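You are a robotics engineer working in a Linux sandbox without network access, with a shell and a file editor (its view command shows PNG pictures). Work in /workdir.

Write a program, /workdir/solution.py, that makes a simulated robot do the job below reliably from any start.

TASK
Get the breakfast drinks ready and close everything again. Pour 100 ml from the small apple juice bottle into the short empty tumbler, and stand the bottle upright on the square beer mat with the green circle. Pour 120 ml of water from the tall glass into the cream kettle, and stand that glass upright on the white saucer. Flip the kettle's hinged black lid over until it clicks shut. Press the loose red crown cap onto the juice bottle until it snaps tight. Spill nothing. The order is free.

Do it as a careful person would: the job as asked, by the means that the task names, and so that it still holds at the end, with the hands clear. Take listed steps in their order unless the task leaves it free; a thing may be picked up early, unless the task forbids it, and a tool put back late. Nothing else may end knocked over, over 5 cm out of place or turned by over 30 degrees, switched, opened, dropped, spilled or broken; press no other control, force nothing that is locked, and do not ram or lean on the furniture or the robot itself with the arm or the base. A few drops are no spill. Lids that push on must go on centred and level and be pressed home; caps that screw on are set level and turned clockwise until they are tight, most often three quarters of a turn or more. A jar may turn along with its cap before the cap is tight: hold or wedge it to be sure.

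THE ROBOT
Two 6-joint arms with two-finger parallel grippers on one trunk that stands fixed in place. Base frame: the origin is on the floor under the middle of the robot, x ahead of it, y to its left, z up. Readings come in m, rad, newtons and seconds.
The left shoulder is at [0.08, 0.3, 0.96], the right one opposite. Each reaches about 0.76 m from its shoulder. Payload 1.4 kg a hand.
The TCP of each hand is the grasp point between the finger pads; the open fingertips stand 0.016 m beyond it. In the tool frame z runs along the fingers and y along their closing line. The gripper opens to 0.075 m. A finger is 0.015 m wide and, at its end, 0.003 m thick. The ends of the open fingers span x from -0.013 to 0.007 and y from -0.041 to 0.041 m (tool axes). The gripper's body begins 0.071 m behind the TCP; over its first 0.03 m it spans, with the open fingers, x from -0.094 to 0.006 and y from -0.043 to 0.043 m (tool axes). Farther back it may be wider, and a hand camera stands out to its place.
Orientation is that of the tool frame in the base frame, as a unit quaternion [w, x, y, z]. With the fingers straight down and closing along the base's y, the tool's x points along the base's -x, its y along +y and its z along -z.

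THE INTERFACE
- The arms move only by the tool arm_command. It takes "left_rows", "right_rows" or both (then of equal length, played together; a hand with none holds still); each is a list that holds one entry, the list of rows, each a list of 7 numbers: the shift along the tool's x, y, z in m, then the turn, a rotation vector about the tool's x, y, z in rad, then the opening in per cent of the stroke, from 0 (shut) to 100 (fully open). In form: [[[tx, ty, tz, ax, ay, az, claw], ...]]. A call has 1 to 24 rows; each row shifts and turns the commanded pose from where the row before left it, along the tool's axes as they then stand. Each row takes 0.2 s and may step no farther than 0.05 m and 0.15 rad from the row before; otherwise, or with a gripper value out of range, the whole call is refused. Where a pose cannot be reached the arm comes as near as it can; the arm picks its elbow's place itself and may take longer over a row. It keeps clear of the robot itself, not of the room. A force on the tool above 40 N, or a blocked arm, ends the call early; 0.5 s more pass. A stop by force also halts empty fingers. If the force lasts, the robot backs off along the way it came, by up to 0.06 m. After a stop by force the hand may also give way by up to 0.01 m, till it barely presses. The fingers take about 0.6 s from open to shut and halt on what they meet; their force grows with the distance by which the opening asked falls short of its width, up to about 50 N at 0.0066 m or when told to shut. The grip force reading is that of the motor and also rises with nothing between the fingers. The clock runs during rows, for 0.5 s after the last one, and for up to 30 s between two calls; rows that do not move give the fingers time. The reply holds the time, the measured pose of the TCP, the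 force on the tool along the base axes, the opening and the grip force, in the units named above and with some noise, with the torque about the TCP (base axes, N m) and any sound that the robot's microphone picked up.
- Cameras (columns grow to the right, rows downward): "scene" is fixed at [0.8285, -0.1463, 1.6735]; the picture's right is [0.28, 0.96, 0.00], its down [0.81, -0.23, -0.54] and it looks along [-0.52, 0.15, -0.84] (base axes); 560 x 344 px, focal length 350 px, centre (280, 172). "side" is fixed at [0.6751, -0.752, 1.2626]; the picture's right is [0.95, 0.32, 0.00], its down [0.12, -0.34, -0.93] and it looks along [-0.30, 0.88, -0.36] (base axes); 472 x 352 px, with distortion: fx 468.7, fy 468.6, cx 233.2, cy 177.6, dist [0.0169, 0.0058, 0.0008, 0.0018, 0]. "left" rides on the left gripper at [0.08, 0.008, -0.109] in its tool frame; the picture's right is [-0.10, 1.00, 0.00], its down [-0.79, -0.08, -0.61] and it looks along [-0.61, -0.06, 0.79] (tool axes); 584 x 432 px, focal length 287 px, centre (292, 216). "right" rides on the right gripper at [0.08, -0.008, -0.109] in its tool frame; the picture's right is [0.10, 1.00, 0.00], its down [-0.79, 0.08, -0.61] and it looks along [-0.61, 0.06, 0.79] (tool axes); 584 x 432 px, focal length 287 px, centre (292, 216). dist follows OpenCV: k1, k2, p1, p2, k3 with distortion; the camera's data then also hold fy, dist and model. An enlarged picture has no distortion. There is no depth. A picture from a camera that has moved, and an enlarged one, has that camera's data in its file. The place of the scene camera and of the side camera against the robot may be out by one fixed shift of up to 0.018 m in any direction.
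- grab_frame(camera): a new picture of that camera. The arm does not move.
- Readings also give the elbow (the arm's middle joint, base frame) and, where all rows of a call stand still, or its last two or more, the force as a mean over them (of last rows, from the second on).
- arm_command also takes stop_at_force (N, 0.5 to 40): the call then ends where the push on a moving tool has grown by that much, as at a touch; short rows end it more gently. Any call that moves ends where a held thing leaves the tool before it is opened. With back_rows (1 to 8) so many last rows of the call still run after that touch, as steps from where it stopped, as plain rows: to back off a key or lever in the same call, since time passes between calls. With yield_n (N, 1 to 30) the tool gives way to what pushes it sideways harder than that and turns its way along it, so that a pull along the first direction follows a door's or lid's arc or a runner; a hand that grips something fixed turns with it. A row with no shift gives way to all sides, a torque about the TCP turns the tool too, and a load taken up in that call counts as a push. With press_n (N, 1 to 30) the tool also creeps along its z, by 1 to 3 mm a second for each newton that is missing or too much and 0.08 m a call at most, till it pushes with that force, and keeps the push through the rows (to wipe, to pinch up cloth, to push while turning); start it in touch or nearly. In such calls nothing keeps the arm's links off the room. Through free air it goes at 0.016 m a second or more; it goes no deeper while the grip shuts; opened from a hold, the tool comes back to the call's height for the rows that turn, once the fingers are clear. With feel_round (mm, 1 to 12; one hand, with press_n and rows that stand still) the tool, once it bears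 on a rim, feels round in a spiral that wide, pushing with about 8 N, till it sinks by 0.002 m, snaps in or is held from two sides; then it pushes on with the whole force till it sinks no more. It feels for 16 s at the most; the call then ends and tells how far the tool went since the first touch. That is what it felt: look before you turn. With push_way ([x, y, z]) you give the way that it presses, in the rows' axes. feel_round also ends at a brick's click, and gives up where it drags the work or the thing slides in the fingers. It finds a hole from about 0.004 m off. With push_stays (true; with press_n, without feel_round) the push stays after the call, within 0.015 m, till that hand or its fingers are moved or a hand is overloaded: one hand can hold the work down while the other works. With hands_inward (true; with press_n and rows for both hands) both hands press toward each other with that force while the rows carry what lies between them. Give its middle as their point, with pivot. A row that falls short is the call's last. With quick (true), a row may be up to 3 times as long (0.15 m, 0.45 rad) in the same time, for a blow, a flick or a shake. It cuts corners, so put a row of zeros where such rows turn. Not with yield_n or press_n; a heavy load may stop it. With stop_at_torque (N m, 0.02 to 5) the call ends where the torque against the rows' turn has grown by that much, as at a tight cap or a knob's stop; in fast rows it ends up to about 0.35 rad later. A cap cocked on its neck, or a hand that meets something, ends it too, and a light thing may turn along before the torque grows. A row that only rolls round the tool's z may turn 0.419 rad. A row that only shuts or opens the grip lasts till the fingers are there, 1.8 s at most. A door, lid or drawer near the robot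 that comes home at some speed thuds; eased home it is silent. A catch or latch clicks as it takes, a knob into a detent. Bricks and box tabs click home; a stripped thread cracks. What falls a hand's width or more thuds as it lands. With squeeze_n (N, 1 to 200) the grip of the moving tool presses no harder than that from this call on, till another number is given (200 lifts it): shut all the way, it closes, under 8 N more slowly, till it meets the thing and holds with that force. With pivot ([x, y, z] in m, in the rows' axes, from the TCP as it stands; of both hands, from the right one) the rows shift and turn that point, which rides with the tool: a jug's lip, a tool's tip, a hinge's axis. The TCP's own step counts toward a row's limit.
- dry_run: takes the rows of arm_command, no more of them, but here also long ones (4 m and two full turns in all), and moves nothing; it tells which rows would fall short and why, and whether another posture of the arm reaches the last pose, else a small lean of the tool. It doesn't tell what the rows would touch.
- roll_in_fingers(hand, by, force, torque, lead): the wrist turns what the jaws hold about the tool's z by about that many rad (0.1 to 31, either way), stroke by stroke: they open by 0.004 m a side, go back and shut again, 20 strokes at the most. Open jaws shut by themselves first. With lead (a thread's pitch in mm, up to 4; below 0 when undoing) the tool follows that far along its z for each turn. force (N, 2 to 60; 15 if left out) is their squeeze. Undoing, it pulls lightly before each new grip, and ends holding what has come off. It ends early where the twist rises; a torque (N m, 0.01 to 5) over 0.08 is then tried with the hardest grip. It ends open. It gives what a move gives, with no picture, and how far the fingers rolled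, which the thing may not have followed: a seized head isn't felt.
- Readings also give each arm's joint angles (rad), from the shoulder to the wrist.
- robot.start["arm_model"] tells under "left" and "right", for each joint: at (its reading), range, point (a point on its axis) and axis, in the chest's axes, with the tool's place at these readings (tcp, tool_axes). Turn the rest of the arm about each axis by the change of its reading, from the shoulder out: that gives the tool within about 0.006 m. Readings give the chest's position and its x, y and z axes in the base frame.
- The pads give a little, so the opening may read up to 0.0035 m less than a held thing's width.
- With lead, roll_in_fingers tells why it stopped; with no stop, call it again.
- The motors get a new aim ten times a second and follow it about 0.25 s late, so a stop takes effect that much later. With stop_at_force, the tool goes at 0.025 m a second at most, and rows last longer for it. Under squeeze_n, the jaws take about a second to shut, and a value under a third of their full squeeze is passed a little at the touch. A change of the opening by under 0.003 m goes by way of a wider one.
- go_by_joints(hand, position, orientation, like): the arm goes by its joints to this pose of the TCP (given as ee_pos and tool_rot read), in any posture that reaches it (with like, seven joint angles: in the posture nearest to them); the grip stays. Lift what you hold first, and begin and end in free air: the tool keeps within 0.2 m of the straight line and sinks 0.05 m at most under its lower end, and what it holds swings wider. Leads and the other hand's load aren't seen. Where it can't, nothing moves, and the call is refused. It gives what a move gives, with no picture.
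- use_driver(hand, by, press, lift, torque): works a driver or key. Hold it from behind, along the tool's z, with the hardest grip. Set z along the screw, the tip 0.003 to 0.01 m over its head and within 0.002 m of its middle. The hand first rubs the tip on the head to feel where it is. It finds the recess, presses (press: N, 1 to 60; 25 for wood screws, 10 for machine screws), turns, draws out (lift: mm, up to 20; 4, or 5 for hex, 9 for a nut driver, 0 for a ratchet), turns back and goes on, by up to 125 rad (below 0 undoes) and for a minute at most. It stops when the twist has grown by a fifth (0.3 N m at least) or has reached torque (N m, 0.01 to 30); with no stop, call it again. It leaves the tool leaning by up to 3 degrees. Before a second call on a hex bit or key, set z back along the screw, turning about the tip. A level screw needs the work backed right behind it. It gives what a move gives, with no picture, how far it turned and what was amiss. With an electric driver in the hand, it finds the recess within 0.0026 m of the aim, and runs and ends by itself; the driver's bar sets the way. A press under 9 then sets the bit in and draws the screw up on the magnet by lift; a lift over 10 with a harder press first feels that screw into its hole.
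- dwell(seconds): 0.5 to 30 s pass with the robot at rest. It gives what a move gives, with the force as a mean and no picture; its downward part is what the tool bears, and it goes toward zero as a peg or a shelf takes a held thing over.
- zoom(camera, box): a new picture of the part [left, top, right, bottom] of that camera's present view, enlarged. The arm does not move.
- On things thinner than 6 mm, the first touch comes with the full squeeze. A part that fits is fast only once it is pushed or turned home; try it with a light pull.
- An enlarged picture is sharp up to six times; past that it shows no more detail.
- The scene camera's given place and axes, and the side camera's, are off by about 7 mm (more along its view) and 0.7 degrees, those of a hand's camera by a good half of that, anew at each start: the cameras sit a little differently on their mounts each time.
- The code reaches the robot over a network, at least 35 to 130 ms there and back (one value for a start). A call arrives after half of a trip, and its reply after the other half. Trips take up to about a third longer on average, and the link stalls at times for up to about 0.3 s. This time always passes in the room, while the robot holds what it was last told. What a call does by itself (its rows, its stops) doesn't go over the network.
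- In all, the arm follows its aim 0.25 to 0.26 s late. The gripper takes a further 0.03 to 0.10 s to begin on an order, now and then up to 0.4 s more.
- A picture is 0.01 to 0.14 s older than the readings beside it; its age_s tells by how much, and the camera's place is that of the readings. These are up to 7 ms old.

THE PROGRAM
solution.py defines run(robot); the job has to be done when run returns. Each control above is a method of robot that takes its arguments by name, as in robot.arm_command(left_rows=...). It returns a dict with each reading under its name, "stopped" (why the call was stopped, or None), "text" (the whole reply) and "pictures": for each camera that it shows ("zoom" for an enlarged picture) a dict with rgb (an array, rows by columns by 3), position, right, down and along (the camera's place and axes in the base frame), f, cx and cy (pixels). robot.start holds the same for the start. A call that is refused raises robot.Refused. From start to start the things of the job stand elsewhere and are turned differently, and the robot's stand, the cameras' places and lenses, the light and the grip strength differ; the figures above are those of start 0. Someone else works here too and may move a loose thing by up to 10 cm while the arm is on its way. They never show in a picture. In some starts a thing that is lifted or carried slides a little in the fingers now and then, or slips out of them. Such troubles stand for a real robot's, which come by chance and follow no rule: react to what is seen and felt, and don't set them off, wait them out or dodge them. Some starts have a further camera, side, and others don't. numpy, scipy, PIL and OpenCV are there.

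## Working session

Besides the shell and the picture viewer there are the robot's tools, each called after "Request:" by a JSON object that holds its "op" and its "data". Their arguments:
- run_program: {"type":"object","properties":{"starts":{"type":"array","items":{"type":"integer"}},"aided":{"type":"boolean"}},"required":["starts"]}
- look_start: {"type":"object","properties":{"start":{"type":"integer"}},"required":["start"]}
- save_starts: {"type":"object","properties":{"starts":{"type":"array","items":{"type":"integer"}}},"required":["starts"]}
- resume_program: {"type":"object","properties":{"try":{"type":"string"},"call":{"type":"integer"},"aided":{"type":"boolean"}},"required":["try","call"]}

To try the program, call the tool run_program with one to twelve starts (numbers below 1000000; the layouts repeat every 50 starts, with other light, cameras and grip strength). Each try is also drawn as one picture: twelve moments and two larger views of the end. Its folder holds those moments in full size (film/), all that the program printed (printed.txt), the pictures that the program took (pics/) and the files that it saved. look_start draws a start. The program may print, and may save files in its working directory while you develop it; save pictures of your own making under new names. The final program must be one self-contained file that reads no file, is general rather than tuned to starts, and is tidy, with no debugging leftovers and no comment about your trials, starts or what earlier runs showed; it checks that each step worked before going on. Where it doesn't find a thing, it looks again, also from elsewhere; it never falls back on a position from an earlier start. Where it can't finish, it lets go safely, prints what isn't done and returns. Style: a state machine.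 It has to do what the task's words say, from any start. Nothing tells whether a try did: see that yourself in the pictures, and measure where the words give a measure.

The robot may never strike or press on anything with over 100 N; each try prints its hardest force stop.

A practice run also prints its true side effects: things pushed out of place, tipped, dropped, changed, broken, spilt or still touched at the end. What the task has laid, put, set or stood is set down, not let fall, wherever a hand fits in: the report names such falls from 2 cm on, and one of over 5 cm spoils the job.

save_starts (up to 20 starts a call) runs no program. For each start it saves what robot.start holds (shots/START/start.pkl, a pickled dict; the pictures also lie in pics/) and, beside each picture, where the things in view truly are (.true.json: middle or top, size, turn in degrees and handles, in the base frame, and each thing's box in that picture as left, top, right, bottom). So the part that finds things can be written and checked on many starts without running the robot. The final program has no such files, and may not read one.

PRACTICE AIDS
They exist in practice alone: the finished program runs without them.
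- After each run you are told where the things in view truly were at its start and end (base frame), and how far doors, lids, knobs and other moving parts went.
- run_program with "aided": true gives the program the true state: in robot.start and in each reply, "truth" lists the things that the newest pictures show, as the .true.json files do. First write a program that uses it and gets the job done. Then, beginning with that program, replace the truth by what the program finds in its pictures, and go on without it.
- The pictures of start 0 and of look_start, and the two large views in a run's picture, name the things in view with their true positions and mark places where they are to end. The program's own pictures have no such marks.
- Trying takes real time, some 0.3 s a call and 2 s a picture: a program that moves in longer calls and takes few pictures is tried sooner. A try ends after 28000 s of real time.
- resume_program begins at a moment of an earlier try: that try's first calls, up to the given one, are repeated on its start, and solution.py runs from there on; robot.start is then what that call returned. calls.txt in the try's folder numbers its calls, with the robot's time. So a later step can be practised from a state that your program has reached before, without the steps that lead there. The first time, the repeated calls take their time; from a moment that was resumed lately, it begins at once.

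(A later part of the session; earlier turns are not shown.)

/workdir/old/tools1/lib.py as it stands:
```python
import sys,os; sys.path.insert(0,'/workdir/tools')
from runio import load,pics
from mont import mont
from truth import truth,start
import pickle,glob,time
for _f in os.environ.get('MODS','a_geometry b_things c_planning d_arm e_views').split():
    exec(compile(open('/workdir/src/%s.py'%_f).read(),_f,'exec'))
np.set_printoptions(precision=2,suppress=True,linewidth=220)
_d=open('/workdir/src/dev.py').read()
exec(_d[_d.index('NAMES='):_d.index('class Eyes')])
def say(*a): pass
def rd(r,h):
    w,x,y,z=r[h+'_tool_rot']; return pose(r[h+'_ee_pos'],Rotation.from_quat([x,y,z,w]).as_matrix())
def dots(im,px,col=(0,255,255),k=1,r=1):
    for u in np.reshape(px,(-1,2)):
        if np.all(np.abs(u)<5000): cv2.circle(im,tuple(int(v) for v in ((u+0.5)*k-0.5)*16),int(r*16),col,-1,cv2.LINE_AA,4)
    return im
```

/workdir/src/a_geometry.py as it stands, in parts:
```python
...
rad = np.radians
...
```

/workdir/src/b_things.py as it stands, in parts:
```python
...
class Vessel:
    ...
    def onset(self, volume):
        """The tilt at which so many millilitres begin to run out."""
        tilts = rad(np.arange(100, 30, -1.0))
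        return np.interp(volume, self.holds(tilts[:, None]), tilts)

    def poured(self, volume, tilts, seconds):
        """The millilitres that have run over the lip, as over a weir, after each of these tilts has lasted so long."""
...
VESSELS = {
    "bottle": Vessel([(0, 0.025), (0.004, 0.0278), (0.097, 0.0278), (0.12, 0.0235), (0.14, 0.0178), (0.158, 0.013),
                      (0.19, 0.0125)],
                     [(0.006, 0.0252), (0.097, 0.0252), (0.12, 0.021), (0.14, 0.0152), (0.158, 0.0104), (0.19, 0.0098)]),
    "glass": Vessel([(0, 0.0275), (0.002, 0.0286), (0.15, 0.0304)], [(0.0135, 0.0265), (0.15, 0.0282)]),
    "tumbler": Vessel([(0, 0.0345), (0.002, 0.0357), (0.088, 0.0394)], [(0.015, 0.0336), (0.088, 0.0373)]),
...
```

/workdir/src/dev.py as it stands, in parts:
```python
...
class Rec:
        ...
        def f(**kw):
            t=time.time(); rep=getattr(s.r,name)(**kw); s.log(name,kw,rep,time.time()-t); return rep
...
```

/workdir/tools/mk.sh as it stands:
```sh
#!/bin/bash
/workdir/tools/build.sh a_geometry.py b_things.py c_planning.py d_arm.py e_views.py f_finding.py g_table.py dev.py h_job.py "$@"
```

```bash
cd /workdir; cat src/e_views.py src/f_finding.py
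```

```text
# ---------------------------------------------------------------------------------------------------------------
# Pictures. A thing is where the edges that it would show agree best with the edges in the pictures.
# ---------------------------------------------------------------------------------------------------------------

class View:
    """A picture with its camera. Pixel coordinates count from the middle of the first pixel."""

    def __init__(self, name, picture):
        self.name, self.rgb = name, np.ascontiguousarray(picture["rgb"], np.uint8)
        left, _, right = np.linalg.svd(np.column_stack([picture["right"], picture["down"], picture["along"]]))
        self.given = self.camera = pose(picture["position"], left @ right)
        self.focal, self.centre = picture["f"], np.array([picture["cx"], picture["cy"]]) - 0.5
        self.size = np.array(self.rgb.shape[1::-1])
        self.joints, self.on_tool, self.robot_balls = None, None, NO_BALLS

    def local(self, points):
        return (points - self.camera[:3, 3]) @ self.camera[:3, :3]

    def project(self, points):
        local = self.local(points)
        return self.centre + self.focal * local[..., :2] / np.maximum(local[..., 2:], 1e-3)

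    def scale(self, points):
        """Pixels to a metre at these points."""
        return self.focal / np.maximum(self.local(points)[..., 2], 0.05)

    def on_plane(self, pixels, height):
        rays = np.concatenate([(pixels - self.centre) / self.focal, np.ones_like(pixels[..., :1])], -1) @ self.camera[:3, :3].T
        return self.camera[:3, 3] + rays * (height - self.camera[2, 3]) / np.minimum(rays[..., 2:], -1e-3)

    def inside(self, pixels, margin=2):
        return ((pixels >= margin) & (pixels <= self.size - 1 - margin)).all(-1)

    def depths(self, balls):
        """For each pixel, how far the camera sees before one of the balls gets in its way."""
        depths = np.full(self.rgb.shape[:2], 9, np.float32)
        centres = self.local(balls[:, :3])
        ring = heading(np.arange(16) * np.pi / 8)
        for centre, radius in sorted(zip(centres, balls[:, 3]), key=lambda ball: -ball[0][2]):
            if centre[2] > radius + 0.01:
                first = unit(np.cross(centre, [0.01, 1, 0]))
                edge = centre + radius * ring @ [first, np.cross(unit(centre), first), centre]
                pixels = self.centre + self.focal * edge[:, :2] / edge[:, 2:]
                cv2.fillConvexPoly(depths, np.clip(pixels, -9999, 9999).round().astype(np.int32), centre[2] - radius / 2)
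        return depths

    def grain(self, blur):
        """The direction of the edge at each pixel as a vector of twice its angle, of length one for a plain edge."""
        image = cv2.GaussianBlur(self.rgb.astype(np.float32), (0, 0), float(np.clip(blur / 2, 0.6, 1.5)))
        dx, dy = cv2.Scharr(image, -1, 1, 0, scale=1 / 32), cv2.Scharr(image, -1, 0, 1, scale=1 / 32)
        xx, yy, xy = (cv2.transform(product, np.ones((1, 3))) for product in (dx * dx, dy * dy, dx * dy))
        power = xx + yy
        power += 6 * np.percentile(power[::4, ::4], 40) + 1
        return cv2.GaussianBlur(np.dstack([(yy - xx) / power, -2 * xy / power]), (0, 0), max(0.5, blur))


def sample(image, pixels):
    flat = pixels.reshape(-1, 2).astype(np.float32)
    padded = np.resize(flat, (len(flat) // 4096 + 1, min(len(flat), 4096), 2))
    values = cv2.remap(image, padded, None, cv2.INTER_LINEAR, borderMode=cv2.BORDER_REPLICATE)
    return values.reshape((-1,) + image.shape[2:])[:len(flat)].reshape(pixels.shape[:-1] + image.shape[2:])


class EdgeMap:
    """The edges of a view, blurred over so many metres at a place, and what hides parts of that view."""

    def __init__(self, view, place, blur, blockers=NO_BALLS):
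        self.view = view
        self.layers = np.dstack([view.grain(blur * view.scale(place)), view.depths(np.vstack([view.robot_balls, blockers]))])

    def agreement(self, points, tangents, weights, shift=0.0):
        """The summed agreement of edges with the picture, and the summed weight of those that are in sight."""
        view = self.view
        local, along = view.local(points), tangents @ view.camera[:3, :3]
        depth = np.maximum(local[..., 2:], 1e-3)
        flat = local[..., :2] / depth
        pixels = view.centre + view.focal * flat + shift
        u, v = np.moveaxis(along[..., :2] - flat * along[..., 2:], -1, 0)
        cosine, sine, free = np.moveaxis(sample(self.layers, pixels), -1, 0)
        seen = weights * view.inside(pixels) * (local[..., 2] > 0.03) * (local[..., 2] < free)
        return (seen * (cosine * (u * u - v * v) + sine * 2 * u * v) / (u * u + v * v + 1e-9)).sum(-1), seen.sum(-1)


DISCS = {"cap": (CAP_RADIUS, CAP_HEIGHT / 2), "mat": (MAT_CIRCLE, MAT_HEIGHT), "saucer": (SAUCER_RADIUS, SAUCER_HEIGHT)}


def circle(radius, height, angles):
    """Points, tangents and weights of a circle about the z axis."""
    outward = heading(angles)
    return radius * outward + height * UP, np.cross(UP, outward), np.ones(np.shape(angles))


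def joined(frames, parts):
    """Edges given in parts in a thing's own axes, as one set in the base frame."""
    points, tangents, weights = zip(*parts)
    return (apply(frames, np.concatenate(points, -2)), np.concatenate(tangents, -2) @ np.swapaxes(frames[..., :3, :3], -1, -2),
            np.concatenate(weights, -1))


def seen_from(frames, eye):
    return (eye - frames[..., :3, 3])[..., None, :] @ frames[..., :3, :3]


def outline(name, frames, eye, count):
    """Points, tangents and weights of the edges that a thing shows to an eye, for each of its poses."""
    eye = seen_from(frames, eye)
    facing, away = bearing(eye), np.hypot(eye[..., 0], eye[..., 1])
    turns = facing + (np.arange(count) + 0.5) * 2 * np.pi / count
    if name == "cap":
        parts = [circle(CAP_RADIUS, (np.cos(turns - facing) < 0)[..., None] * (CAP_HEIGHT - 0.001), turns)]
    elif name in DISCS:
        parts = [circle(*DISCS[name], turns)]
    else:
        vessel = VESSELS[name]
        heights = (np.arange(count // 2) + 0.5) * vessel.height / (count // 2)
        radii = vessel.outer_radius(heights)
        slopes = (vessel.outer_radius(heights + 0.003) - vessel.outer_radius(heights - 0.003)) / 0.006
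        cosine = (radii - slopes * (heights - eye[..., 2])) / away
        parts = []
        for side in (-1, 1):
            outward = heading(facing + side * np.arccos(np.clip(cosine, -1, 1)))
            parts.append((radii[:, None] * outward + heights[:, None] * UP, slopes[:, None] * outward + UP,
                          (np.abs(cosine) < 1) * 1.0))
        foot = facing + np.linspace(-1.2, 1.2, count // 3)
        parts += [circle(vessel.mouth - 0.001, vessel.height, turns), circle(*vessel.outer[1, ::-1], foot)]
    return joined(frames, parts)


def fittings(lid_angle, frames, eye, count):
    """The edges of the kettle's handle and lid."""
    eye = seen_from(frames, eye)
    middles = np.concatenate([np.linspace(a, b, count // 8, endpoint=False) for a, b in zip(HANDLE[:-1], HANDLE[1:])])
    along = np.gradient(middles, axis=0) + 0 * eye
    across = HANDLE_RADIUS * unit(np.cross(along, eye - middles))
    points, tangents, weights = circle(LID_RADIUS, LID_TOP / 2, np.arange(count) * 2 * np.pi / count + 0 * eye[..., 0])
    lid = joined(lid_frame(np.eye(4), lid_angle), [(points - [LID_MIDDLE, 0, 0], tangents, weights)])
    return joined(frames, [(middles + side * across, along, np.ones(along.shape[:-1])) for side in (-1, 1)] + [lid])


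def mouth_ring(frames, eye, count):
    bottle, turns = VESSELS["bottle"], np.arange(count) * 2 * np.pi / count + 0 * seen_from(frames, eye)[..., 0]
    return joined(frames, [circle(radius, 0, turns) for radius in (bottle.mouth, bottle.bores[-1])])


def tint(name, rgb):
    """Above zero where a pixel has the colour of the cap, of the mat's circle or of the saucer."""
    red, green, blue = np.moveaxis(rgb.astype(np.float32), -1, 0)
    if name == "cap":
        return (red - 1.6 * green - np.abs(green - blue) * 1.5 - 12) / (red + 30)
    if name == "mat":
        return (green - np.maximum(red, blue)) / (green + 30) - 0.07
    return np.minimum(blue / (red + 1) - 0.82, (np.minimum(green, blue) - 150) / 200)


def spot_disc(view, name):
    """The place on the table of the roundest patch that has a disc's colour and size, or None."""
    radius, height = DISCS[name]
    mask = (tint(name, cv2.GaussianBlur(view.rgb, (0, 0), 0.8)) > 0).astype(np.uint8)
    best, best_share = None, 0.72
    for contour in cv2.findContours(mask, cv2.RETR_EXTERNAL, cv2.CHAIN_APPROX_NONE)[0]:
        if len(contour) >= 10 and view.inside(contour[:, 0], 1).all():
            points = view.on_plane(contour[:, 0], TABLE_Z + height)[:, :2].astype(np.float32)
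            middle, extent = cv2.minEnclosingCircle(points)
            if 0.7 < extent / radius < 1.4 and 0.1 < middle[0] < 0.9 and abs(middle[1]) < 0.6:
                share = cv2.contourArea(points) / (np.pi * extent ** 2)
                if share > best_share:
                    best, best_share = np.array([*middle, TABLE_Z]), share
    return best


# ---------------------------------------------------------------------------------------------------------------
# Finding the things, and finding out from them where the cameras and the hands truly are.
# ---------------------------------------------------------------------------------------------------------------

ARM_SPREAD = np.r_[rad([0.6, 0.6, 0.6, 2, 2, 3]), [0.002] * 3, 0.0035, 0.0035, 0.005, rad([0.35] * 3)]
SCENE_SPREAD = np.r_[0.011, 0.011, 0.015, rad([0.6] * 3)]
PIVOT = 0.07 * UP
LEAST_SLANT = rad(25)


class Rig:
    """The true arms and camera mounts; the values tell in standard deviations how they differ from the reported ones."""

    def __init__(self, home, values=np.zeros(36)):
        self.home, self.values, self.chains = home, values, {}
        mounts = {"scene": values[30:] * SCENE_SPREAD}
        for hand, part in zip(SIDE, values[:30].reshape(2, 15) * ARM_SPREAD):
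            shift = (Chain(hand).tool(home[hand]) - Chain(hand, part[:6]).tool(home[hand]))[:3, 3]
            self.chains[hand], mounts[hand] = Chain(hand, part[:6], shift + part[6:9]), part[9:]
        self.mounts = {name: pose(mount[:3], rot(mount[3:])) for name, mount in mounts.items()}

    def place(self, views):
        for name, mount in self.mounts.items():
            group = [view for view in views if view.name == name]
            if name in SIDE and group:
                for view, tool in zip(group, self.chains[name].tool(np.array([view.joints for view in group]))):
                    view.camera = tool @ view.on_tool @ mount
            else:
                for view in group:
                    view.camera = view.given @ mount


def calibrate(rig, things, sightings):
    """The rig and the things' poses that explain the sightings best, and the share of the sightings that they do explain.

    A sighting holds a view, a thing's name, a point on that thing, the pixel where it shows and that pixel's doubt.
    """
    names, views = sorted({sighting[1] for sighting in sightings}), list({sighting[0]: 0 for sighting in sightings})
    seen_in, seen, points, pixels, doubts = zip(*sightings)
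    index = np.array([names.index(name) for name in seen])
    points = np.array([apply(things[name], [point])[0] for name, point in zip(seen, points)])
    centres, focals = np.array([view.centre for view in seen_in]), np.array([[view.focal] for view in seen_in])

    def shifts(values):
        return np.pad(values[36:].reshape(-1, 2) * 0.03, ((0, 0), (0, 1)))

    def misses(values):
        Rig(rig.home, values[:36]).place(views)
        cameras = np.array([view.camera for view in seen_in])
        local = ((points + shifts(values)[index] - cameras[:, :3, 3])[:, None] @ cameras[:, :3, :3])[:, 0]
        return (centres + focals * local[:, :2] / local[:, 2:] - pixels) / np.array(doubts)[:, None]

    values = np.r_[rig.values, np.zeros(2 * len(names))]
    for tolerance in (40, 20, 10, 5, 3, 3, 2, 2):
        miss = misses(values)
        slopes = np.array([(misses(values + 1e-4 * step) - miss).ravel() / 1e-4 for step in np.eye(len(values))])
        trusted = slopes * np.repeat(1 / (1 + (miss ** 2).sum(1) / tolerance ** 2) ** 2, 2)
        values -= np.linalg.solve(trusted @ slopes.T + np.eye(len(values)), trusted @ miss.ravel() + values)
    fitting = np.mean(np.linalg.norm(misses(values), axis=1) < 3)
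    moved = {name: shifted(things[name], shift) for name, shift in zip(names, shifts(values))}
    return Rig(rig.home, values[:36]), {**things, **moved}, fitting


def grid(reach, step):
    axes = [np.arange(-round(r / step), round(r / step) + 1) * step for r in reach]
    return np.stack(np.meshgrid(*axes), -1).reshape(-1, len(reach))


def fit(views, edges_of, frame, reach, blockers=NO_BALLS, finest=0.0006):
    """The pose near a frame that suits the views best, its edges' mean agreement, and how many views' worth showed.

    reach: how far to search along and about the frame's axes; turns count as arcs at the distance of PIVOT.
    """
    reach = np.array(reach, float)
    for step in [step for step in (0.007, 0.002, 0.0006, 0.0002) if finest <= step < reach.max() / 1.5]:
        moves = grid(reach, step)
        frames = frame @ pose(PIVOT + moves[:, :3], rot(moves[:, 3:] / PIVOT[2])) @ pose(-PIVOT)
        total = np.zeros((2, len(frames)))
        for view in views:
            edge_map = EdgeMap(view, frame[:3, 3], 0.4 * step, blockers)
            for part in np.array_split(np.arange(len(frames)), len(frames) // 800 + 1):
                points, tangents, weights = edges_of(frames[part], view.camera[:3, 3], 18 if len(frames) > 3000 else 48)
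                total[:, part] += np.array(edge_map.agreement(points, tangents, weights)) / weights.shape[-1]
        best = total[0].argmax()
        frame, (score, seen), reach = frames[best], total[:, best], np.minimum(reach, 1.3 * step)
    return frame, score / max(seen, 0.3), seen


def match(edge_map, name, frame, reach):
    """The shift in pixels, within reach, by which a thing's outline suits a view best; the agreement and the share in sight."""
    edges, scale = outline(name, frame, edge_map.view.camera[:3, 3], 48), edge_map.view.scale(frame[:3, 3])
    step = 0.7 * max(1.0, 0.0007 * scale)
    shifts = grid([reach * scale] * 2, step)
    for _ in range(2):
        scores, seen = np.array(edge_map.agreement(*edges, shifts[:, None])) / max(edges[2].sum(), 1)
        shift, score, share = shifts[scores.argmax()], scores.max(), seen[scores.argmax()]
        shifts = shift + grid([step] * 2, step / 7)
    return shift, score, share


def image_shift(edge_map, name, frame, reach):
    """By how many pixels a thing's outline lies off in a view, or None if it does not show well within reach."""
    shift, score, share = match(edge_map, name, frame, reach)
    return shift if share > 0.5 and score > 0.35 * share else None


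def presence(name, frame, views, blockers):
    """The summed agreement and share in sight of a thing's outline, where each view may be off by its camera's error."""
    return sum((np.array(match(EdgeMap(view, frame[:3, 3], 0.0007, blockers), name, frame, 0.008 if view.name in SIDE else 0.005)[1:])
                for view in views), np.zeros(2))


def sightings_of(name, frame, views, blockers):
    middle = UP * (VESSELS[name].height * 0.6 if name in VESSELS else DISCS[name][1])
    place = apply(frame, [middle])[0]
    for view in views:
        if view.inside(view.project(place)):
            shift = image_shift(EdgeMap(view, place, 0.0007, blockers), name, frame, 0.006 if view.name in SIDE else 0.02)
            if shift is not None:
                yield view, name, middle, view.project(place) + shift, max(0.5, 0.0008 * view.scale(place))


def end_shifts(edge_map, name, frame):
    """By how many pixels the foot and the mouth of a vessel lie off in a view, or None unless both show well."""
    vessel, view = VESSELS[name], edge_map.view
    shift = image_shift(edge_map, name, frame, 0.01)
    if shift is None:
        return None
    near, all_round = bearing(seen_from(frame, view.camera[:3, 3])) + np.linspace(-1.4, 1.4, 32), np.arange(48) * np.pi / 24
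    foot = joined(frame, [circle(radius, height, near) for height, radius in (vessel.outer[1], vessel.inner[0])])
    mouth = joined(frame, [circle(radius, vessel.height, all_round) for radius in (vessel.mouth, vessel.bores[-1])])
    steps, ends = grid([0.005, 0.005], 0.0002), []
    shifts = shift + view.scale(frame[:3, 3]) * steps
    for edges, least in ((foot, 0.4), (mouth, 0.28)):
        scores = edge_map.agreement(*edges, shifts[:, None])[0] / len(edges[2])
        best = (scores - 4000 * (steps ** 2).sum(-1)).argmax()
        if scores[best] < least:
            return None
        ends.append(shifts[best])
    return ends


def read_volume(name, frame, views, span, blockers):
    """The millilitres in an upright vessel by where the liquid's surface shows between foot and mouth, or None.

    Views from nearly straight above tell too little and are left out.
    """
    vessel = VESSELS[name]
    levels = np.arange(vessel.inner[0, 0] + 0.004, vessel.height - 0.012, 0.00025)
    levels = levels[(vessel.volume(levels) > span[0]) & (vessel.volume(levels) < span[1])]
    ring, tangents, weights = circle(1, 0, np.arange(72) * np.pi / 36)
    points = apply(frame, levels[:, None] * UP)[:, None] + vessel.bore(levels)[:, None, None] * ring
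    scores, seen = np.zeros((2, len(levels)))
    for view in [view for view in views if unit(view.camera[:3, 3] - frame[:3, 3])[2] < np.cos(LEAST_SLANT)]:
        edge_map = EdgeMap(view, frame[:3, 3], 0.0003, blockers)
        ends = end_shifts(edge_map, name, frame)
        if ends is not None:
            shifts = ends[0] + (ends[1] - ends[0]) * levels[:, None, None] / vessel.height
            scores, seen = (scores, seen) + np.array(edge_map.agreement(points, tangents, weights, shifts)) / len(ring)
    best = scores.argmax()
    rival = scores[np.abs(levels - levels[best]) > 0.004].max(initial=0)
    say('      level', name, dump('level', name=name, views=views, frame=frame, span=span, blockers=blockers), [v.name for v in views], '%.4f %.1f ml q %.2f seen %.2f rival %.2f' % (levels[best], vessel.volume(levels[best]), scores[best] / max(seen[best], 0.01), seen[best], rival / max(scores[best], 0.01)))
    if seen[best] > 0.5 and scores[best] > max(0.45 * seen[best], 1.2 * rival):
        return float(vessel.volume(levels[best]))
    return None
```

```bash
cd /workdir; cat src/g_table.py src/dev.py src/restore.py src/exp15.py src/ref.py; cat /tmp/z1.py /tmp/k1.py; cat tools/snapshot.py
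```

```text
# ---------------------------------------------------------------------------------------------------------------
# What the robot knows of the table, and the looks by which it keeps that knowledge true.
# ---------------------------------------------------------------------------------------------------------------

SURVEY = {"left": rad([[34, 22, 80, 76, -58, -91], [1, 26, 63, 74, -38, -108], [-12, -12, 103, 74, -35, -51],
                       [-16, -8, 98, 73, 20, 41], [-31, 5, 76, 73, 8, 104]]),
          "right": rad([[15, 17, 54, 74, -4, -78], [38, 22, 45, 76, -8, -75], [77, -3, 110, 76, -31, -53],
                        [18, 9, 82, 78, 49, 17], [14, 19, 63, 74, 44, 107]])}
TABLE_MIDDLE, TABLE_REACH = np.array([0.52, 0.06, TABLE_Z]), (0.34, 0.44)
STRAY = 0.1
SLIDES, SWINGS = np.array([0, 0.025]), rad(np.arange(-16, 17, 2))
MOST_SLIDE, MOST_SWING = 0.018, rad(12)
EXTENTS = {"kettle": (0.14, 0.19), "bottle": (0.095, 0.11), "glass": (0.075, 0.1), "tumbler": (0.044, 0.08),
           "saucer": (0, 0.09), "mat": (0, 0.08), "cap": (0, 0.06)}


class Table:
    """things: the poses of all that stands on the table; doubted: the things that may have been moved since."""

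    def __init__(self, robot, arms):
        self.robot, self.arms = robot, arms
        self.rig = Rig({hand: arm.motors for hand, arm in arms.items()})
        self.lenses = {camera: self.view_of(camera, robot.start["pictures"][camera]) for camera in self.rig.mounts}
        self.things, self.doubted, self.lid_angle, self.far = {}, set(), LID_OPEN, 0.0

    def place(self, name):
        return self.things[name][:3, 3]

    def seat(self, stand):
        return self.place(stand) + SEAT_HEIGHTS[stand] * UP

    def under(self, place):
        """The stands that lie right under a place."""
        return [stand for stand in SEAT_HEIGHTS if np.linalg.norm((self.place(stand) - place)[:2]) < SAUCER_RADIUS]

    def pose_of(self, name):
        held = [arm.tool @ arm.grip for arm in self.arms.values() if arm.held == name]
        return held[0] if held else self.things[name]

    def note(self, name, frame):
        self.things[name], self.far = frame, max(self.far, frame[0, 3] + 0.07)
        self.doubted.discard(name)

    def space(self, hand, without=()):
        posts = []
        for name in sorted(set(self.things) - set(without)):
            own = posts_of(name, self.things[name], None if "lid" in without else self.lid_angle)
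            posts += [[x, y, radius + STRAY * (name in self.doubted), *rest] for x, y, radius, *rest in own]
        other = self.arms["left" if hand == "right" else "right"]
        balls = np.column_stack(other.chain.balls(other.joints, np.vstack([ROUGH_HAND, other.load()[:6]])))
        return Space(self.arms[hand].chain, posts + [[x, y, 0, z, z, r + 0.02] for x, y, z, r in balls], self.far)

    def travel(self, arm, goal, without=()):
        path = self.space(arm.hand, without).route(arm.goal, goal, arm.balls(), arm.load())
        if path is None:
            raise Trouble(f"no free way for the {arm.hand} hand")
        arm.reset_trim()
        arm.follow(path, *((0.14, 0.5) if arm.held in VESSELS else (0.2, 0.68)))

    def park(self, arm):
        if not arm.parked:
            self.travel(arm, arm.chain.tool(PARKED[arm.hand]))

    def view_of(self, camera, picture):
        view = View(camera, picture)
        if camera in SIDE:
            view.joints, view.on_tool = self.arms[camera].joints, np.linalg.inv(self.arms[camera].reading) @ view.given
        view.robot_balls = np.vstack([arm.body(NO_BALLS) for arm in self.arms.values()])
        self.rig.place([view])
        return view

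    def whole_view(self, camera):
        return self.view_of(camera, self.robot.grab_frame(camera=camera)["pictures"][camera])

    def views_round(self, cameras, place, radius):
        """Enlarged pictures of a ball, from those of the cameras that have it in sight."""
        views = []
        for camera in cameras:
            lens = self.lenses[camera]
            lens.joints = self.arms[camera].joints if camera in SIDE else None
            self.rig.place([lens])
            pixel, half = lens.project(place), max(radius * lens.scale(place), 20)
            if lens.inside(pixel, -0.3 * half) and lens.local(place)[2] > 0.05:
                box = np.clip([pixel - half, pixel + half], 0, lens.size).round().astype(int).ravel().tolist()
                views.append(self.view_of(camera, self.robot.zoom(camera=camera, box=box)["pictures"]["zoom"]))
        return views

    def close_views(self, name, cameras):
        height, radius = EXTENTS[name]
        return self.views_round(cameras, apply(self.pose_of(name), [height * UP])[0], radius)

    def cameras(self):
        return ["scene"] + [hand for hand, arm in self.arms.items() if not arm.parked]

    def blockers(self, name):
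        """Balls that cover the other vessels, whose edges are not to be taken for those of this thing."""
        blockers = [NO_BALLS]
        for other in (set(self.things) | {arm.held for arm in self.arms.values()}) & set(VESSELS) - {name} - self.doubted:
            heights = np.linspace(0.015, VESSELS[other].height - 0.015, 6)
            axis = apply(self.pose_of(other), heights[:, None] * UP)
            blockers.append(np.column_stack([axis, VESSELS[other].outer_radius(heights) + 0.002]))
            if other == "kettle":
                blockers.append(np.array(lid_posts(self.things[other], self.lid_angle))[:, [0, 1, 3, 5]] + [0, 0, 0, 0.003])
        return np.vstack(blockers)

    def locate(self, name, views, around, reach):
        blockers = self.blockers(name)
        if name == "tumbler" and reach[0] > STRAY and "mat" in self.things:
            blockers = np.vstack([blockers, [*self.place("mat"), MAT_CIRCLE + 0.005]])
        frame, agreement, seen = fit(views, partial(outline, name), pose(around), [*reach, 0, 0, 0, 0], blockers)
        if name == "kettle":
            frame = fit(views, partial(fittings, self.lid_angle), frame, [0, 0, 0, 0, 0, np.pi * PIVOT[2]], blockers)[0]
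        say('      locate', name, dump('locate', name=name, views=views, around=around, reach=reach, blockers=blockers, lid=self.lid_angle), [v.name for v in views], 'reach', reach[0], 'moved', mm(frame[:3, 3] - around), 'q %.2f seen %.2f' % (agreement, seen), 'err', true_error(name, frame))
        return frame, agreement, seen

    def survey(self, lean):
        """Looks at the table from all round, finds everything and calibrates the cameras and the arms on it."""
        views, sightings, self.things = [self.whole_view("scene")], [], {}
        for hand, arm in self.arms.items():
            for joints in SURVEY[hand] - lean * np.array([0, 1, -0.5, 0, 0, 0]):
                arm.swing_to(joints)
                views.append(self.whole_view(hand))
            arm.swing_to(PARKED[hand])
        for name, (_, height) in DISCS.items():
            spots = [(view, place) for view, place in ((view, spot_disc(view, name)) for view in views) if place is not None]
            if len(spots) < 2:
                raise Trouble(f"the {name} is not to be seen")
            self.things[name] = pose(min((place for _, place in spots), key=lambda place: sum(
                np.linalg.norm(place - other) for _, other in spots)))
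            sightings += [(view, name, height * UP, view.project(place + height * UP), 1.0) for view, place in spots
                          if np.linalg.norm(place - self.place(name)) < 0.12]
        self.rig, self.things, _ = calibrate(self.rig, self.things, sightings)
        self.rig.place(views)
        for name in ("kettle", "glass", "tumbler", "bottle"):
            self.things[name], agreement, seen = self.locate(name, views, TABLE_MIDDLE, TABLE_REACH)
            if agreement < 0.3 or seen < 2:
                raise Trouble(f"the {name} is not to be seen")
        sightings = [sighting for name, frame in self.things.items() for sighting in sightings_of(
            name, frame, views[1:] + self.close_views(name, ["scene"]), self.blockers(name))]
        self.rig, things, fitting = calibrate(self.rig, self.things, sightings)
        say('   survey fitting %.2f of %d' % (fitting, len(sightings)), {n: true_error(n, f) for n, f in things.items()})
        if fitting < 0.7:
            raise Trouble("the pictures do not agree with each other")
        for name, frame in things.items():
            self.note(name, frame)
        for hand, arm in self.arms.items():
            arm.use(self.rig.chains[hand])

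    def post_lookout(self, name, spread, former):
        """Sends an idle hand to look at a thing and at what lies so far round it. Returns that arm, or None."""
        height, _ = EXTENTS[name]
        ring = heading(np.arange(8) * np.pi / 4) * (spread + 0.035)
        points = self.pose_of(name)[:3, 3] + np.vstack([ring + 0.01 * UP, ring + 2 * height * UP])
        options = []
        for arm in [arm for arm in self.arms.values() if arm.parked and not arm.held]:
            blockers = np.vstack([self.blockers(name)] + [other.body(NO_BALLS) for other in self.arms.values() if other is not arm])
            camera = self.lenses[arm.hand].on_tool
            options.append((*plan_lookout(self.space(arm.hand), camera, arm.balls(), points, blockers, former), arm))
        for tool, merit, arm in sorted(options, key=lambda option: -option[1]):
            say('   lookout', name, arm.hand, 'merit %.2f' % merit, tool[:3, 3])
            former.append((tool @ self.lenses[arm.hand].on_tool)[:3, 3])
            if self.space(arm.hand).route(arm.goal, tool, arm.balls()) is not None:
                self.travel(arm, tool)
                return arm
        return None

    def confirm(self, name, needed=True):
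        """Makes sure of where a thing stands, unless it is hidden and not needed. Tells whether it has been moved."""
        known = self.place(name)
        if name not in self.doubted:
            views, blockers = self.close_views(name, self.cameras() if needed else ["scene"]), self.blockers(name)
            here, seen = presence(name, pose(known), views, blockers)
            elsewhere, _ = presence(name, self.locate(name, views, known, (0.035, 0.035))[0], views, blockers)
            say('      presence', name, 'q %.2f seen %.2f ratio %.2f' % (here / max(seen, 0.01), seen, here / max(elsewhere, 0.01)))
            if (seen > 0.4 and here > max(0.3 * seen, 0.9 * elsewhere)) or (seen < 0.7 and not needed):
                return False
        self.seek(name)
        return np.linalg.norm(self.place(name) - known) > 0.005

    def seek(self, name):
        """Finds a thing that may have been moved, from as many sides as that takes."""
        self.doubted.add(name)
        height, radius = EXTENTS[name]
        views, former = self.views_round(self.cameras(), self.place(name) + height * UP, radius + STRAY), []
        for reach in (1.3 * STRAY, 1.3 * STRAY, 3 * STRAY):
            lookout = self.post_lookout(name, reach / 2, former)
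            views += [self.whole_view(lookout.hand)] if lookout else []
            frame, agreement, _ = self.locate(name, views, self.place(name), (reach, reach))
            if agreement > 0.25:
                close = self.views_round(self.cameras(), frame[:3, 3] + height * UP, radius) + views
                frame = self.locate(name, close, frame[:3, 3], (0.008, 0.008))[0]
                score, seen = presence(name, frame, close, self.blockers(name))
                say('      found', name, 'q %.2f seen %.2f' % (score / max(seen, 0.01), seen))
                if seen > 1.2 and score > (0.55 if name in DISCS else 0.4) * seen:
                    self.note(name, frame)
            if lookout:
                self.park(lookout)
            if name not in self.doubted:
                return
        raise Trouble(f"the {name} is not to be found")

    def review(self, needed=()):
        """Checks what is needed next and what a hand could knock over. Tells whether anything has been moved."""
        return any([self.confirm(name, name in needed) for name in list(self.things)
                    if name in needed or name in VESSELS or name in self.doubted])

    def gauge(self, name, span, lookouts=0):
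        """The millilitres in a vessel, from the scene camera and up to so many further places; None if unreadable."""
        frame, former = self.pose_of(name), []
        views = self.close_views(name, ["scene"])
        volume = read_volume(name, frame, views, span, self.blockers(name))
        for _ in range(lookouts):
            lookout = self.post_lookout(name, 0, former) if volume is None else None
            if lookout:
                views += self.close_views(name, [lookout.hand])
                volume = read_volume(name, frame, views, span, self.blockers(name))
                self.park(lookout)
        return volume

    def check_grip(self, arm):
        """Looks whether an upright vessel has swung or slid in the fingers; the arm's own error only shifts the picture."""
        name, place = arm.held, self.pose_of(arm.held)[:3, 3]
        swings, slides = (values.ravel() for values in np.meshgrid(SWINGS, SLIDES))
        grips = pose(axes=rot_about(1, swings)) @ arm.first_grip @ pose(-slides[:, None] * UP)
        shifts = grid([0.006, 0.006], 0.0015)[:, None, None]
        oddness = 800 * (shifts ** 2).sum((-1, -2)) + 0.34 * np.abs(swings) + 3 * slides
        for view in self.close_views(name, ["scene"]):
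            edges, edge_map = outline(name, arm.tool @ grips, view.camera[:3, 3], 48), EdgeMap(view, place, 0.0008, self.blockers(name))
            scores, seen = np.array(edge_map.agreement(*edges, shifts * view.scale(place))) / edges[2].shape[-1]
            best = np.unravel_index((scores - oddness).argmax(), scores.shape)
            say('      grip', name, dump('grip', name=name, views=[view], held=self.pose_of(name), first=arm.tool @ arm.first_grip, tool=arm.tool, blockers=self.blockers(name)), 'swing %.0f slide %.0f' % (np.degrees(swings[best[1]]), 1e3 * slides[best[1]]), 'q %.2f seen %.2f' % (scores[best] / max(seen[best], 0.01), seen[best]), 'err', true_error(name, arm.tool @ grips[best[1]], True))
            if seen[best] > 0.5 and scores[best] > 0.4 * seen[best]:
                arm.grip = grips[best[1]]
                if slides[best[1]] >= MOST_SLIDE or abs(swings[best[1]]) >= MOST_SWING:
                    arm.report_slip()


import pickle,time
LOG=[]
LAST={}
TRUE={}
OUT=open('out.txt','w')
np.set_printoptions(precision=4,suppress=True,linewidth=200)
def say(*a): print('[%d]'%(len(LOG)-1),*a,file=OUT,flush=True)
class Rec:
    def __init__(s,robot): s.r=robot; s.start=robot.start; s.Refused=robot.Refused; s.T=TRUE; s.log('start',{},robot.start,0)
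    def log(s,name,kw,rep,dt):
        e={k:v for k,v in rep.items() if k!='pictures'}
        e['pictures']={c:{k:v for k,v in p.items() if k!='rgb'} for c,p in rep.get('pictures',{}).items()}
        LAST.update(e)
        for t in rep.get('truth') or []:
            o=s.T.get(t['name']); s.T[t['name']]=t
            if o and 'centre' in t and np.linalg.norm(np.subtract(o['centre'],t['centre']))>0.004 and t['name'] not in s.carried(): say('   !!! MOVED',t['name'],o['centre'],t['centre'],name)
        LOG.append((name,kw,e,dt))
        with open('log.pkl','ab') as f: pickle.dump(LOG[-1],f)
        extra=[l for l in rep['text'].split('\n') if not l.startswith(('left','right','chest','time','taken')) and 'its own' not in l]
        if extra or rep.get('stopped'): say('   REPLY',name,rep.get('stopped'),extra)
    def carried(s):
        out=['kettle lid']
        for n in ('bottle','glass','cap'):
            t=s.T.get(NAMES[n])
            if t and any(np.linalg.norm(np.subtract(LAST[h+'_ee_pos'],t['centre']))<0.05 and LAST[h+'_width']<0.065 for h in SIDE): out.append(NAMES[n])
        return out
    def __getattr__(s,name):
        def f(**kw):
            t=time.time(); rep=getattr(s.r,name)(**kw); s.log(name,kw,rep,time.time()-t); return rep
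        return f
_init=View.__init__
def _tag(s,name,picture): _init(s,name,picture); s.index=len(LOG)-1
View.__init__=_tag
def dump(kind,**kw):
    kw['views']=[{k:v for k,v in vars(v).items() if k!='rgb'} for v in kw.get('views',[])]
    with open('dump.pkl','ab') as f: pickle.dump(dict(kw,kind=kind,call=len(LOG)-1,truth=dict(TRUE)),f)
    return ''
NAMES={'bottle':'apple juice bottle','tumbler':'whisky tumbler','mat':'beer mat','cap':'crown cap','glass':'highball glass','kettle':'kettle','saucer':'left saucer'}
def things_of(T):
    out={}
    for n,m in NAMES.items():
        if m not in T: continue
        t=T[m]; p=np.array([*t['centre'][:2],t['foot_top_z'][0]]); y=rad(t['yaw'])
        if n=='kettle': p-=0.0315*heading(y)
        out[n]=pose(p,rot_about(2,y))
    return out
KETTLES={0: [0.508, -0.222], 1: [0.553, -0.143], 2: [0.656, -0.026], 3: [0.544, -0.112], 4: [0.623, -0.1], 5: [0.621, -0.121], 6: [0.632, -0.082], 7: [0.591, -0.15], 8: [0.595, -0.08], 9: [0.672, -0.23], 10: [0.61, -0.106], 11: [0.6, -0.177], 12: [0.631, -0.192], 13: [0.6, -0.09], 14: [0.576, -0.099], 15: [0.679, -0.178], 16: [0.57, -0.066], 17: [0.593, -0.188], 18: [0.629, -0.091], 19: [0.563, -0.166], 20: [0.64, -0.093], 21: [0.63, -0.093], 22: [0.607, -0.122], 23: [0.589, -0.194], 24: [0.499, -0.134], 25: [0.595, -0.126], 26: [0.538, -0.239], 27: [0.576, -0.104], 28: [0.614, -0.167], 29: [0.561, -0.178], 30: [0.601, -0.138], 31: [0.485, -0.142], 32: [0.593, -0.207], 33: [0.702, -0.139], 34: [0.595, -0.095]}
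def which_start(T):
    c=np.array(T['kettle']['centre'][:2]); return min(KETTLES,key=lambda s:np.linalg.norm(c-KETTLES[s]))
def mm(v): return (np.array(v,float)*1e3).round(1).tolist()
def true_error(name,frame,full=False):
    t=TRUE.get(NAMES[name])
    if not t: return None
    h={'kettle':0,'mat':0,'saucer':0,'cap':0.004}.get(name) if name not in ('bottle','glass','tumbler') else VESSELS[name].height/2
    c=np.array(t['centre'],float)-(0.0315*heading(rad(t['yaw'])) if name=='kettle' else 0)
    e=mm(apply(frame,[[0,0,h]])[0]-c); tilt=np.degrees(np.arccos(min(1,frame[2,2])))
    if name=='kettle': return e[:2]+[round(float(np.degrees(wrap(bearing(frame[:3,0])-rad(t['yaw'])))),1)]
    return e+['tilt %.1f/%s'%(tilt,t.get('tilt'))] if full or tilt>0.01 else e[:2]
def cap_offset():
    c,b=TRUE.get('crown cap'),TRUE.get(NAMES['bottle'])
    return c and b and (mm(np.subtract(c['centre'],b['centre'])-[0,0,0.099]),c.get('tilt'),b.get('tilt'))
#END


def restore(robot,name):
    S=pickle.load(open('/workdir/snaps/%s.pkl'%name,'rb')); TRUE.update(S['true'])
    J=Job.__new__(Job); pics=robot.start.setdefault('pictures',{})
    for c,v in S['lenses'].items():
        pics.setdefault(c,dict(rgb=v['rgb'],right=v['given'][:3,0],down=v['given'][:3,1],along=v['given'][:3,2],position=v['given'][:3,3],f=v['focal'],cx=v['centre'][0]+0.5,cy=v['centre'][1]+0.5))
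    J.__init__(robot); T=J.table; T.rig=Rig(*S['rig']); vars(T).update(S['table']); vars(J).update(S['job'])
    for c,v in S['lenses'].items(): vars(T.lenses[c]).update(v)
    for h,a in S['arms'].items(): vars(J.arms[h]).update(a); J.arms[h].chain=T.rig.chains[h]
    for n,d in S['drinks'].items(): vars(J.drinks[n]).update(d)
    J.arm=J.arms[S['arm']]; J.drink=J.drinks.get(S['drink'])
    if S['pour']: J.pour=Pour(J.drink,*S['pour'])
    return J


def run(robot):
    robot=Rec(robot); J=restore(robot,SNAP); arm,T,d=J.arm,J.table,J.drink
    def z(): T.views_round(['scene'],T.place('kettle')+0.17*UP-0.04*heading(J.pour.way),0.25)
    d.peak,d.pulses=d.next_peak(),d.pulses+1
    outflow=d.outflow(d.peak,d.tilt_error)
    aims=arm.aims_for(J.pouring_tools(d.tilts(d.peak)),arm.weight-0.0098*outflow)
    arm.send(aims[:12]); z(); arm.send(aims[17:]); z()
SNAP='026_start16_74'


_finish=Job.finish
def finish(self):
    T=self.table
    for name,d in (('tumbler',self.drinks['bottle']),('glass',self.drinks['glass'])):
        former=[]; views=T.close_views(name,['scene'])
        try:
            for _ in range(2):
                a=T.post_lookout(name,0,former)
                if a: views+=T.close_views(name,[a.hand]); T.park(a)
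        except Trouble as t: say('ref trouble',t)
        say('FINAL',name,dump('final',name=name,views=views,frame=T.things[name],blockers=T.blockers(name),content=d.content,poured=d.poured))
    return _finish(self)
Job.finish=finish
import sys,glob,cv2,numpy as np
ims=[cv2.imread(f) for r in sys.argv[2:] for f in sorted(glob.glob('/workdir/runs/%s/pics/*zoom.png'%r)) if not f.split('/')[-1].startswith('000')]
c=int(sys.argv[1]); ims+=[ims[0]*0]*(-len(ims)%c)
cv2.imwrite('/workdir/view/m.png',np.vstack([np.hstack([i[:,40:520] for i in ims[k:k+c]]) for k in range(0,len(ims),c)]))
exec(open('/workdir/tools/lib.py').read())
from PIL import Image
rows=[]
for run in sys.argv[1:]:
    ims=[]; pulses=[int(l[1:l.index(']')]) for l in open('/workdir/runs/%s/out.txt'%run) if 'PULSE glass' in l]
    E=[e for e in dumps(run,'locate') if e['name']=='kettle' and e['call']>pulses[0]]
    for p in pulses:
        e=[e for e in E if e['call']>p][0]; v=e['views'][0]; im=v.rgb[:,60:500].copy(); cv2.putText(im,'%s %d'%(run,e['call']),(5,20),0,0.6,(0,0,255),2); ims.append(im)
    rows.append(np.hstack((ims+[ims[0]*0]*3)[:3]))
Image.fromarray(np.vstack(rows)).save('/workdir/view/m.png')
# snapshot.py RUN CALL TAG : replays a try offline and saves the job's state where say(TAG...) comes at that call
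import sys,os,pickle,tempfile,types,gc
sys.path.insert(0,'/workdir/tools')
from runio import load
import numpy as np
from PIL import Image
run,call,tag=sys.argv[1],int(sys.argv[2]),sys.argv[3]
L=load(run); os.chdir(tempfile.mkdtemp())
def rep(i):
    r=dict(L[i][2]); r['pictures']={c:dict(p,rgb=np.array(Image.open(p['file']).convert('RGB'))) for c,p in r['pictures'].items()}; return r
class Replay:
    class Refused(Exception): pass
    def __init__(s): s.start=rep(0); s.i=0
    def __getattr__(s,name):
        def f(**kw):
            s.i+=1; assert L[s.i][0]==name,(s.i,L[s.i][0],name); return rep(s.i)
        return f
M=types.ModuleType('solution'); sys.modules['solution']=M
exec(compile(open('/workdir/runs/%s/solution.py'%run).read(),'solution','exec'),vars(M))
def say(*a):
    if len(M.LOG)-1==call and tag in ' '.join(map(str,a)):
        J=[o for o in gc.get_objects() if isinstance(o,M.Job)][0]; T=J.table
        S=dict(arms={h:{k:v for k,v in vars(x).items() if k not in ('robot','chain','nominal')} for h,x in J.arms.items()},
               rig=(T.rig.home,T.rig.values),table={k:getattr(T,k) for k in ('things','doubted','lid_angle','far')},
               lenses={c:dict(vars(v)) for c,v in T.lenses.items()},
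               drinks={n:{k:getattr(d,k) for k in ('content','poured','pulses','peak','tilt_error')} for n,d in J.drinks.items()},
               job={k:getattr(J,k) for k in ('to_do','part','troubles','presses','source','mouth')},arm=J.arm.hand,drink=J.drink and J.drink.vessel,
               pour=J.pour and (J.pour.place,J.pour.choice,J.pour.merit),true=dict(M.TRUE))
        os.makedirs('/workdir/snaps',exist_ok=True); pickle.dump(S,open('/workdir/snaps/%s_%d.pkl'%(run,call),'wb')); print('saved',a[:3]); os._exit(0)
M.say=say
M.run(Replay())
```

```bash
cd /workdir; tools/mk.sh ref.py; cat > /tmp/p1.py <<'E'
exec(open('/workdir/tools/lib.py').read())
G=VESSELS['glass']
np.set_printoptions(precision=0,suppress=True,linewidth=220)
def show(vol,marks,tilts):
    t=np.interp(np.arange(.25,marks[-1]+.1,.25),marks,rad(tilts))
    o=G.poured(vol,t,0.05); f=np.diff(np.r_[0,o])/0.05
    print('onset %.1f'%np.degrees(G.onset(vol)),marks,tilts,'total %.0f'%o[-1]); print('   ',f[3::4])
show(195,[0,12,18,23],[54,74,74,42])
show(195,[0,4,16,21],[54,74,74,42])
show(195,[0,4,12,18,23],[54,69,74,74,42])
show(195,[0,3,12,14,19],[54,67,76,76,42])
show(195,[0,2,12,13,18],[54,67,77,77,42])
show(105,[0,12,18,23],[64,78,78,42])
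show(105,[0,3,6,11],[64,80,80,42])
E
OMP_NUM_THREADS=1 python3 /tmp/p1.py; grep -h "PULSE glass\|POURED glass\|pour plan" runs/026_start{0,16,18,7,23}/out.txt
```

```text
onset 61.8 [0, 12, 18, 23] [54, 74, 74, 42] total 60
    [ 0.  0.  0.  0.  0.  3.  8. 15. 23. 32. 40. 48. 37. 29. 23. 19. 16. 13.  0.  0.  0.  0.  0.]
onset 61.8 [0, 4, 16, 21] [54, 74, 74, 42] total 69
    [ 0.  3. 29. 75. 53. 40. 31. 25. 20. 17. 14. 12. 10.  9.  8.  7.  0.  0.  0.  0.  0.]
onset 61.8 [0, 4, 12, 18, 23] [54, 69, 74, 74, 42] total 65
    [ 0.  0.  7. 28. 27. 26. 26. 26. 26. 26. 26. 27. 22. 18. 15. 13. 11. 10.  0.  0.  0.  0.  0.]
onset 61.8 [0, 3, 12, 14, 19] [54, 67, 76, 76, 42] total 67
    [ 0.  0. 16. 19. 22. 25. 28. 31. 34. 36. 38. 40. 31. 25.  0.  0.  0.  0.  0.]
onset 61.8 [0, 2, 12, 13, 18] [54, 67, 77, 77, 42] total 70
    [ 0. 16. 19. 22. 25. 28. 31. 34. 36. 38. 40. 41. 32.  0.  0.  0.  0.  0.]
onset 73.7 [0, 12, 18, 23] [64, 78, 78, 42] total 16
    [ 0.  0.  0.  0.  0.  0.  0.  0.  1.  4.  9. 15. 13. 11. 10.  8.  7.  6.  0.  0.  0.  0.  0.]
onset 73.7 [0, 3, 6, 11] [64, 80, 80, 42] total 19
    [ 0.  1. 36. 28. 22. 18.  0.  0.  0.  0.  0.]
[68]    pour plan [20.3] way/turn [106. -88.] [164.6, 3.3]
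[76]    PULSE glass start 54.0 peak 77.41 error 0.00 expect 90.0 from 196.9
[81]    POURED glass 89.8 (expected 90.0) error now -0.02
[84]    pour plan [20.3] way/turn [106. -88.] [164.6, 3.3]
[95]    PULSE glass start 65.5 peak 79.85 error -0.02 expect 30.2 from 107.2
[100]    POURED glass 114.4 (expected 120.0) error now -0.30
[103]    pour plan [20.3] way/turn [106. -88.] [164.6, 3.3]
[115]    PULSE glass start 68.6 peak 78.85 error -0.30 expect 5.6 from 82.5
[120]    POURED glass 118.4 (expected 120.0) error now -0.43
[66]    pour plan [20.0] way/turn [106. -90.] [158.9, -6.1]
[74]    PULSE glass start 54.0 peak 77.27 error 0.00 expect 90.0 from 198.1
[86]    POURED glass 92.7 (expected 90.0) error now 0.25
[89]    pour plan [20.0] way/turn [106. -90.] [158.9, -6.1]
[100]    PULSE glass start 65.4 peak 79.36 error 0.25 expect 27.3 from 105.4
[115]    POURED glass 114.5 (expected 120.0) error now -0.03
[118]    pour plan [20.0] way/turn [106. -90.] [158.9, -6.1]
[130]    PULSE glass start 68.2 peak 78.43 error -0.03 expect 5.5 from 83.6
[142]    POURED glass 118.5 (expected 120.0) error now -0.16
[60]    pour plan [18.3] way/turn [-54.  89.] [172.5, -4.3]
[69]    PULSE glass start 54.0 peak 77.68 error 0.00 expect 90.0 from 194.5
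[78]    POURED glass 91.4 (expected 90.0) error now 0.13
[81]    pour plan [19.0] way/turn [ 91. -90.] [164.5, 0.0]
[92]    PULSE glass start 65.8 peak 79.93 error 0.13 expect 28.6 from 103.1
[102]    POURED glass 117.2 (expected 120.0) error now -0.01
[160]    pour plan [31.2] way/turn [-82.  90.] [62.9, -5.9]
[176]    pour plan [31.2] way/turn [-82.  90.] [62.9, -5.9]
[192]    pour plan [31.2] way/turn [-82.  90.] [62.9, -5.9]
[208]    pour plan [31.2] way/turn [-82.  90.] [62.9, -5.9]
[63]    pour plan [20.1] way/turn [100. -91.] [165.7, -0.4]
[72]    PULSE glass start 54.0 peak 77.41 error 0.00 expect 90.0 from 196.9
[77]    POURED glass 90.3 (expected 90.0) error now 0.03
[80]    pour plan [20.1] way/turn [100. -91.] [165.7, -0.4]
[91]    PULSE glass start 65.5 peak 79.79 error 0.03 expect 29.7 from 106.6
[96]    POURED glass 119.0 (expected 120.0) error now -0.02
[60]    pour plan [20.3] way/turn [ 91. -90.] [161.2, -2.1]
[69]    PULSE glass start 54.0 peak 77.48 error 0.00 expect 90.0 from 196.3
[74]    POURED glass 89.2 (expected 90.0) error now -0.08
[77]    pour plan [20.3] way/turn [ 91. -90.] [161.2, -2.1]
[88]    PULSE glass start 65.6 peak 79.99 error -0.08 expect 30.8 from 107.2
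[93]    POURED glass 117.8 (expected 120.0) error now -0.18
[154]    pour plan [31.9] way/turn [-41.  90.] [64.4, 2.2]
[170]    pour plan [31.9] way/turn [-41.  90.] [64.4, 2.2]
```

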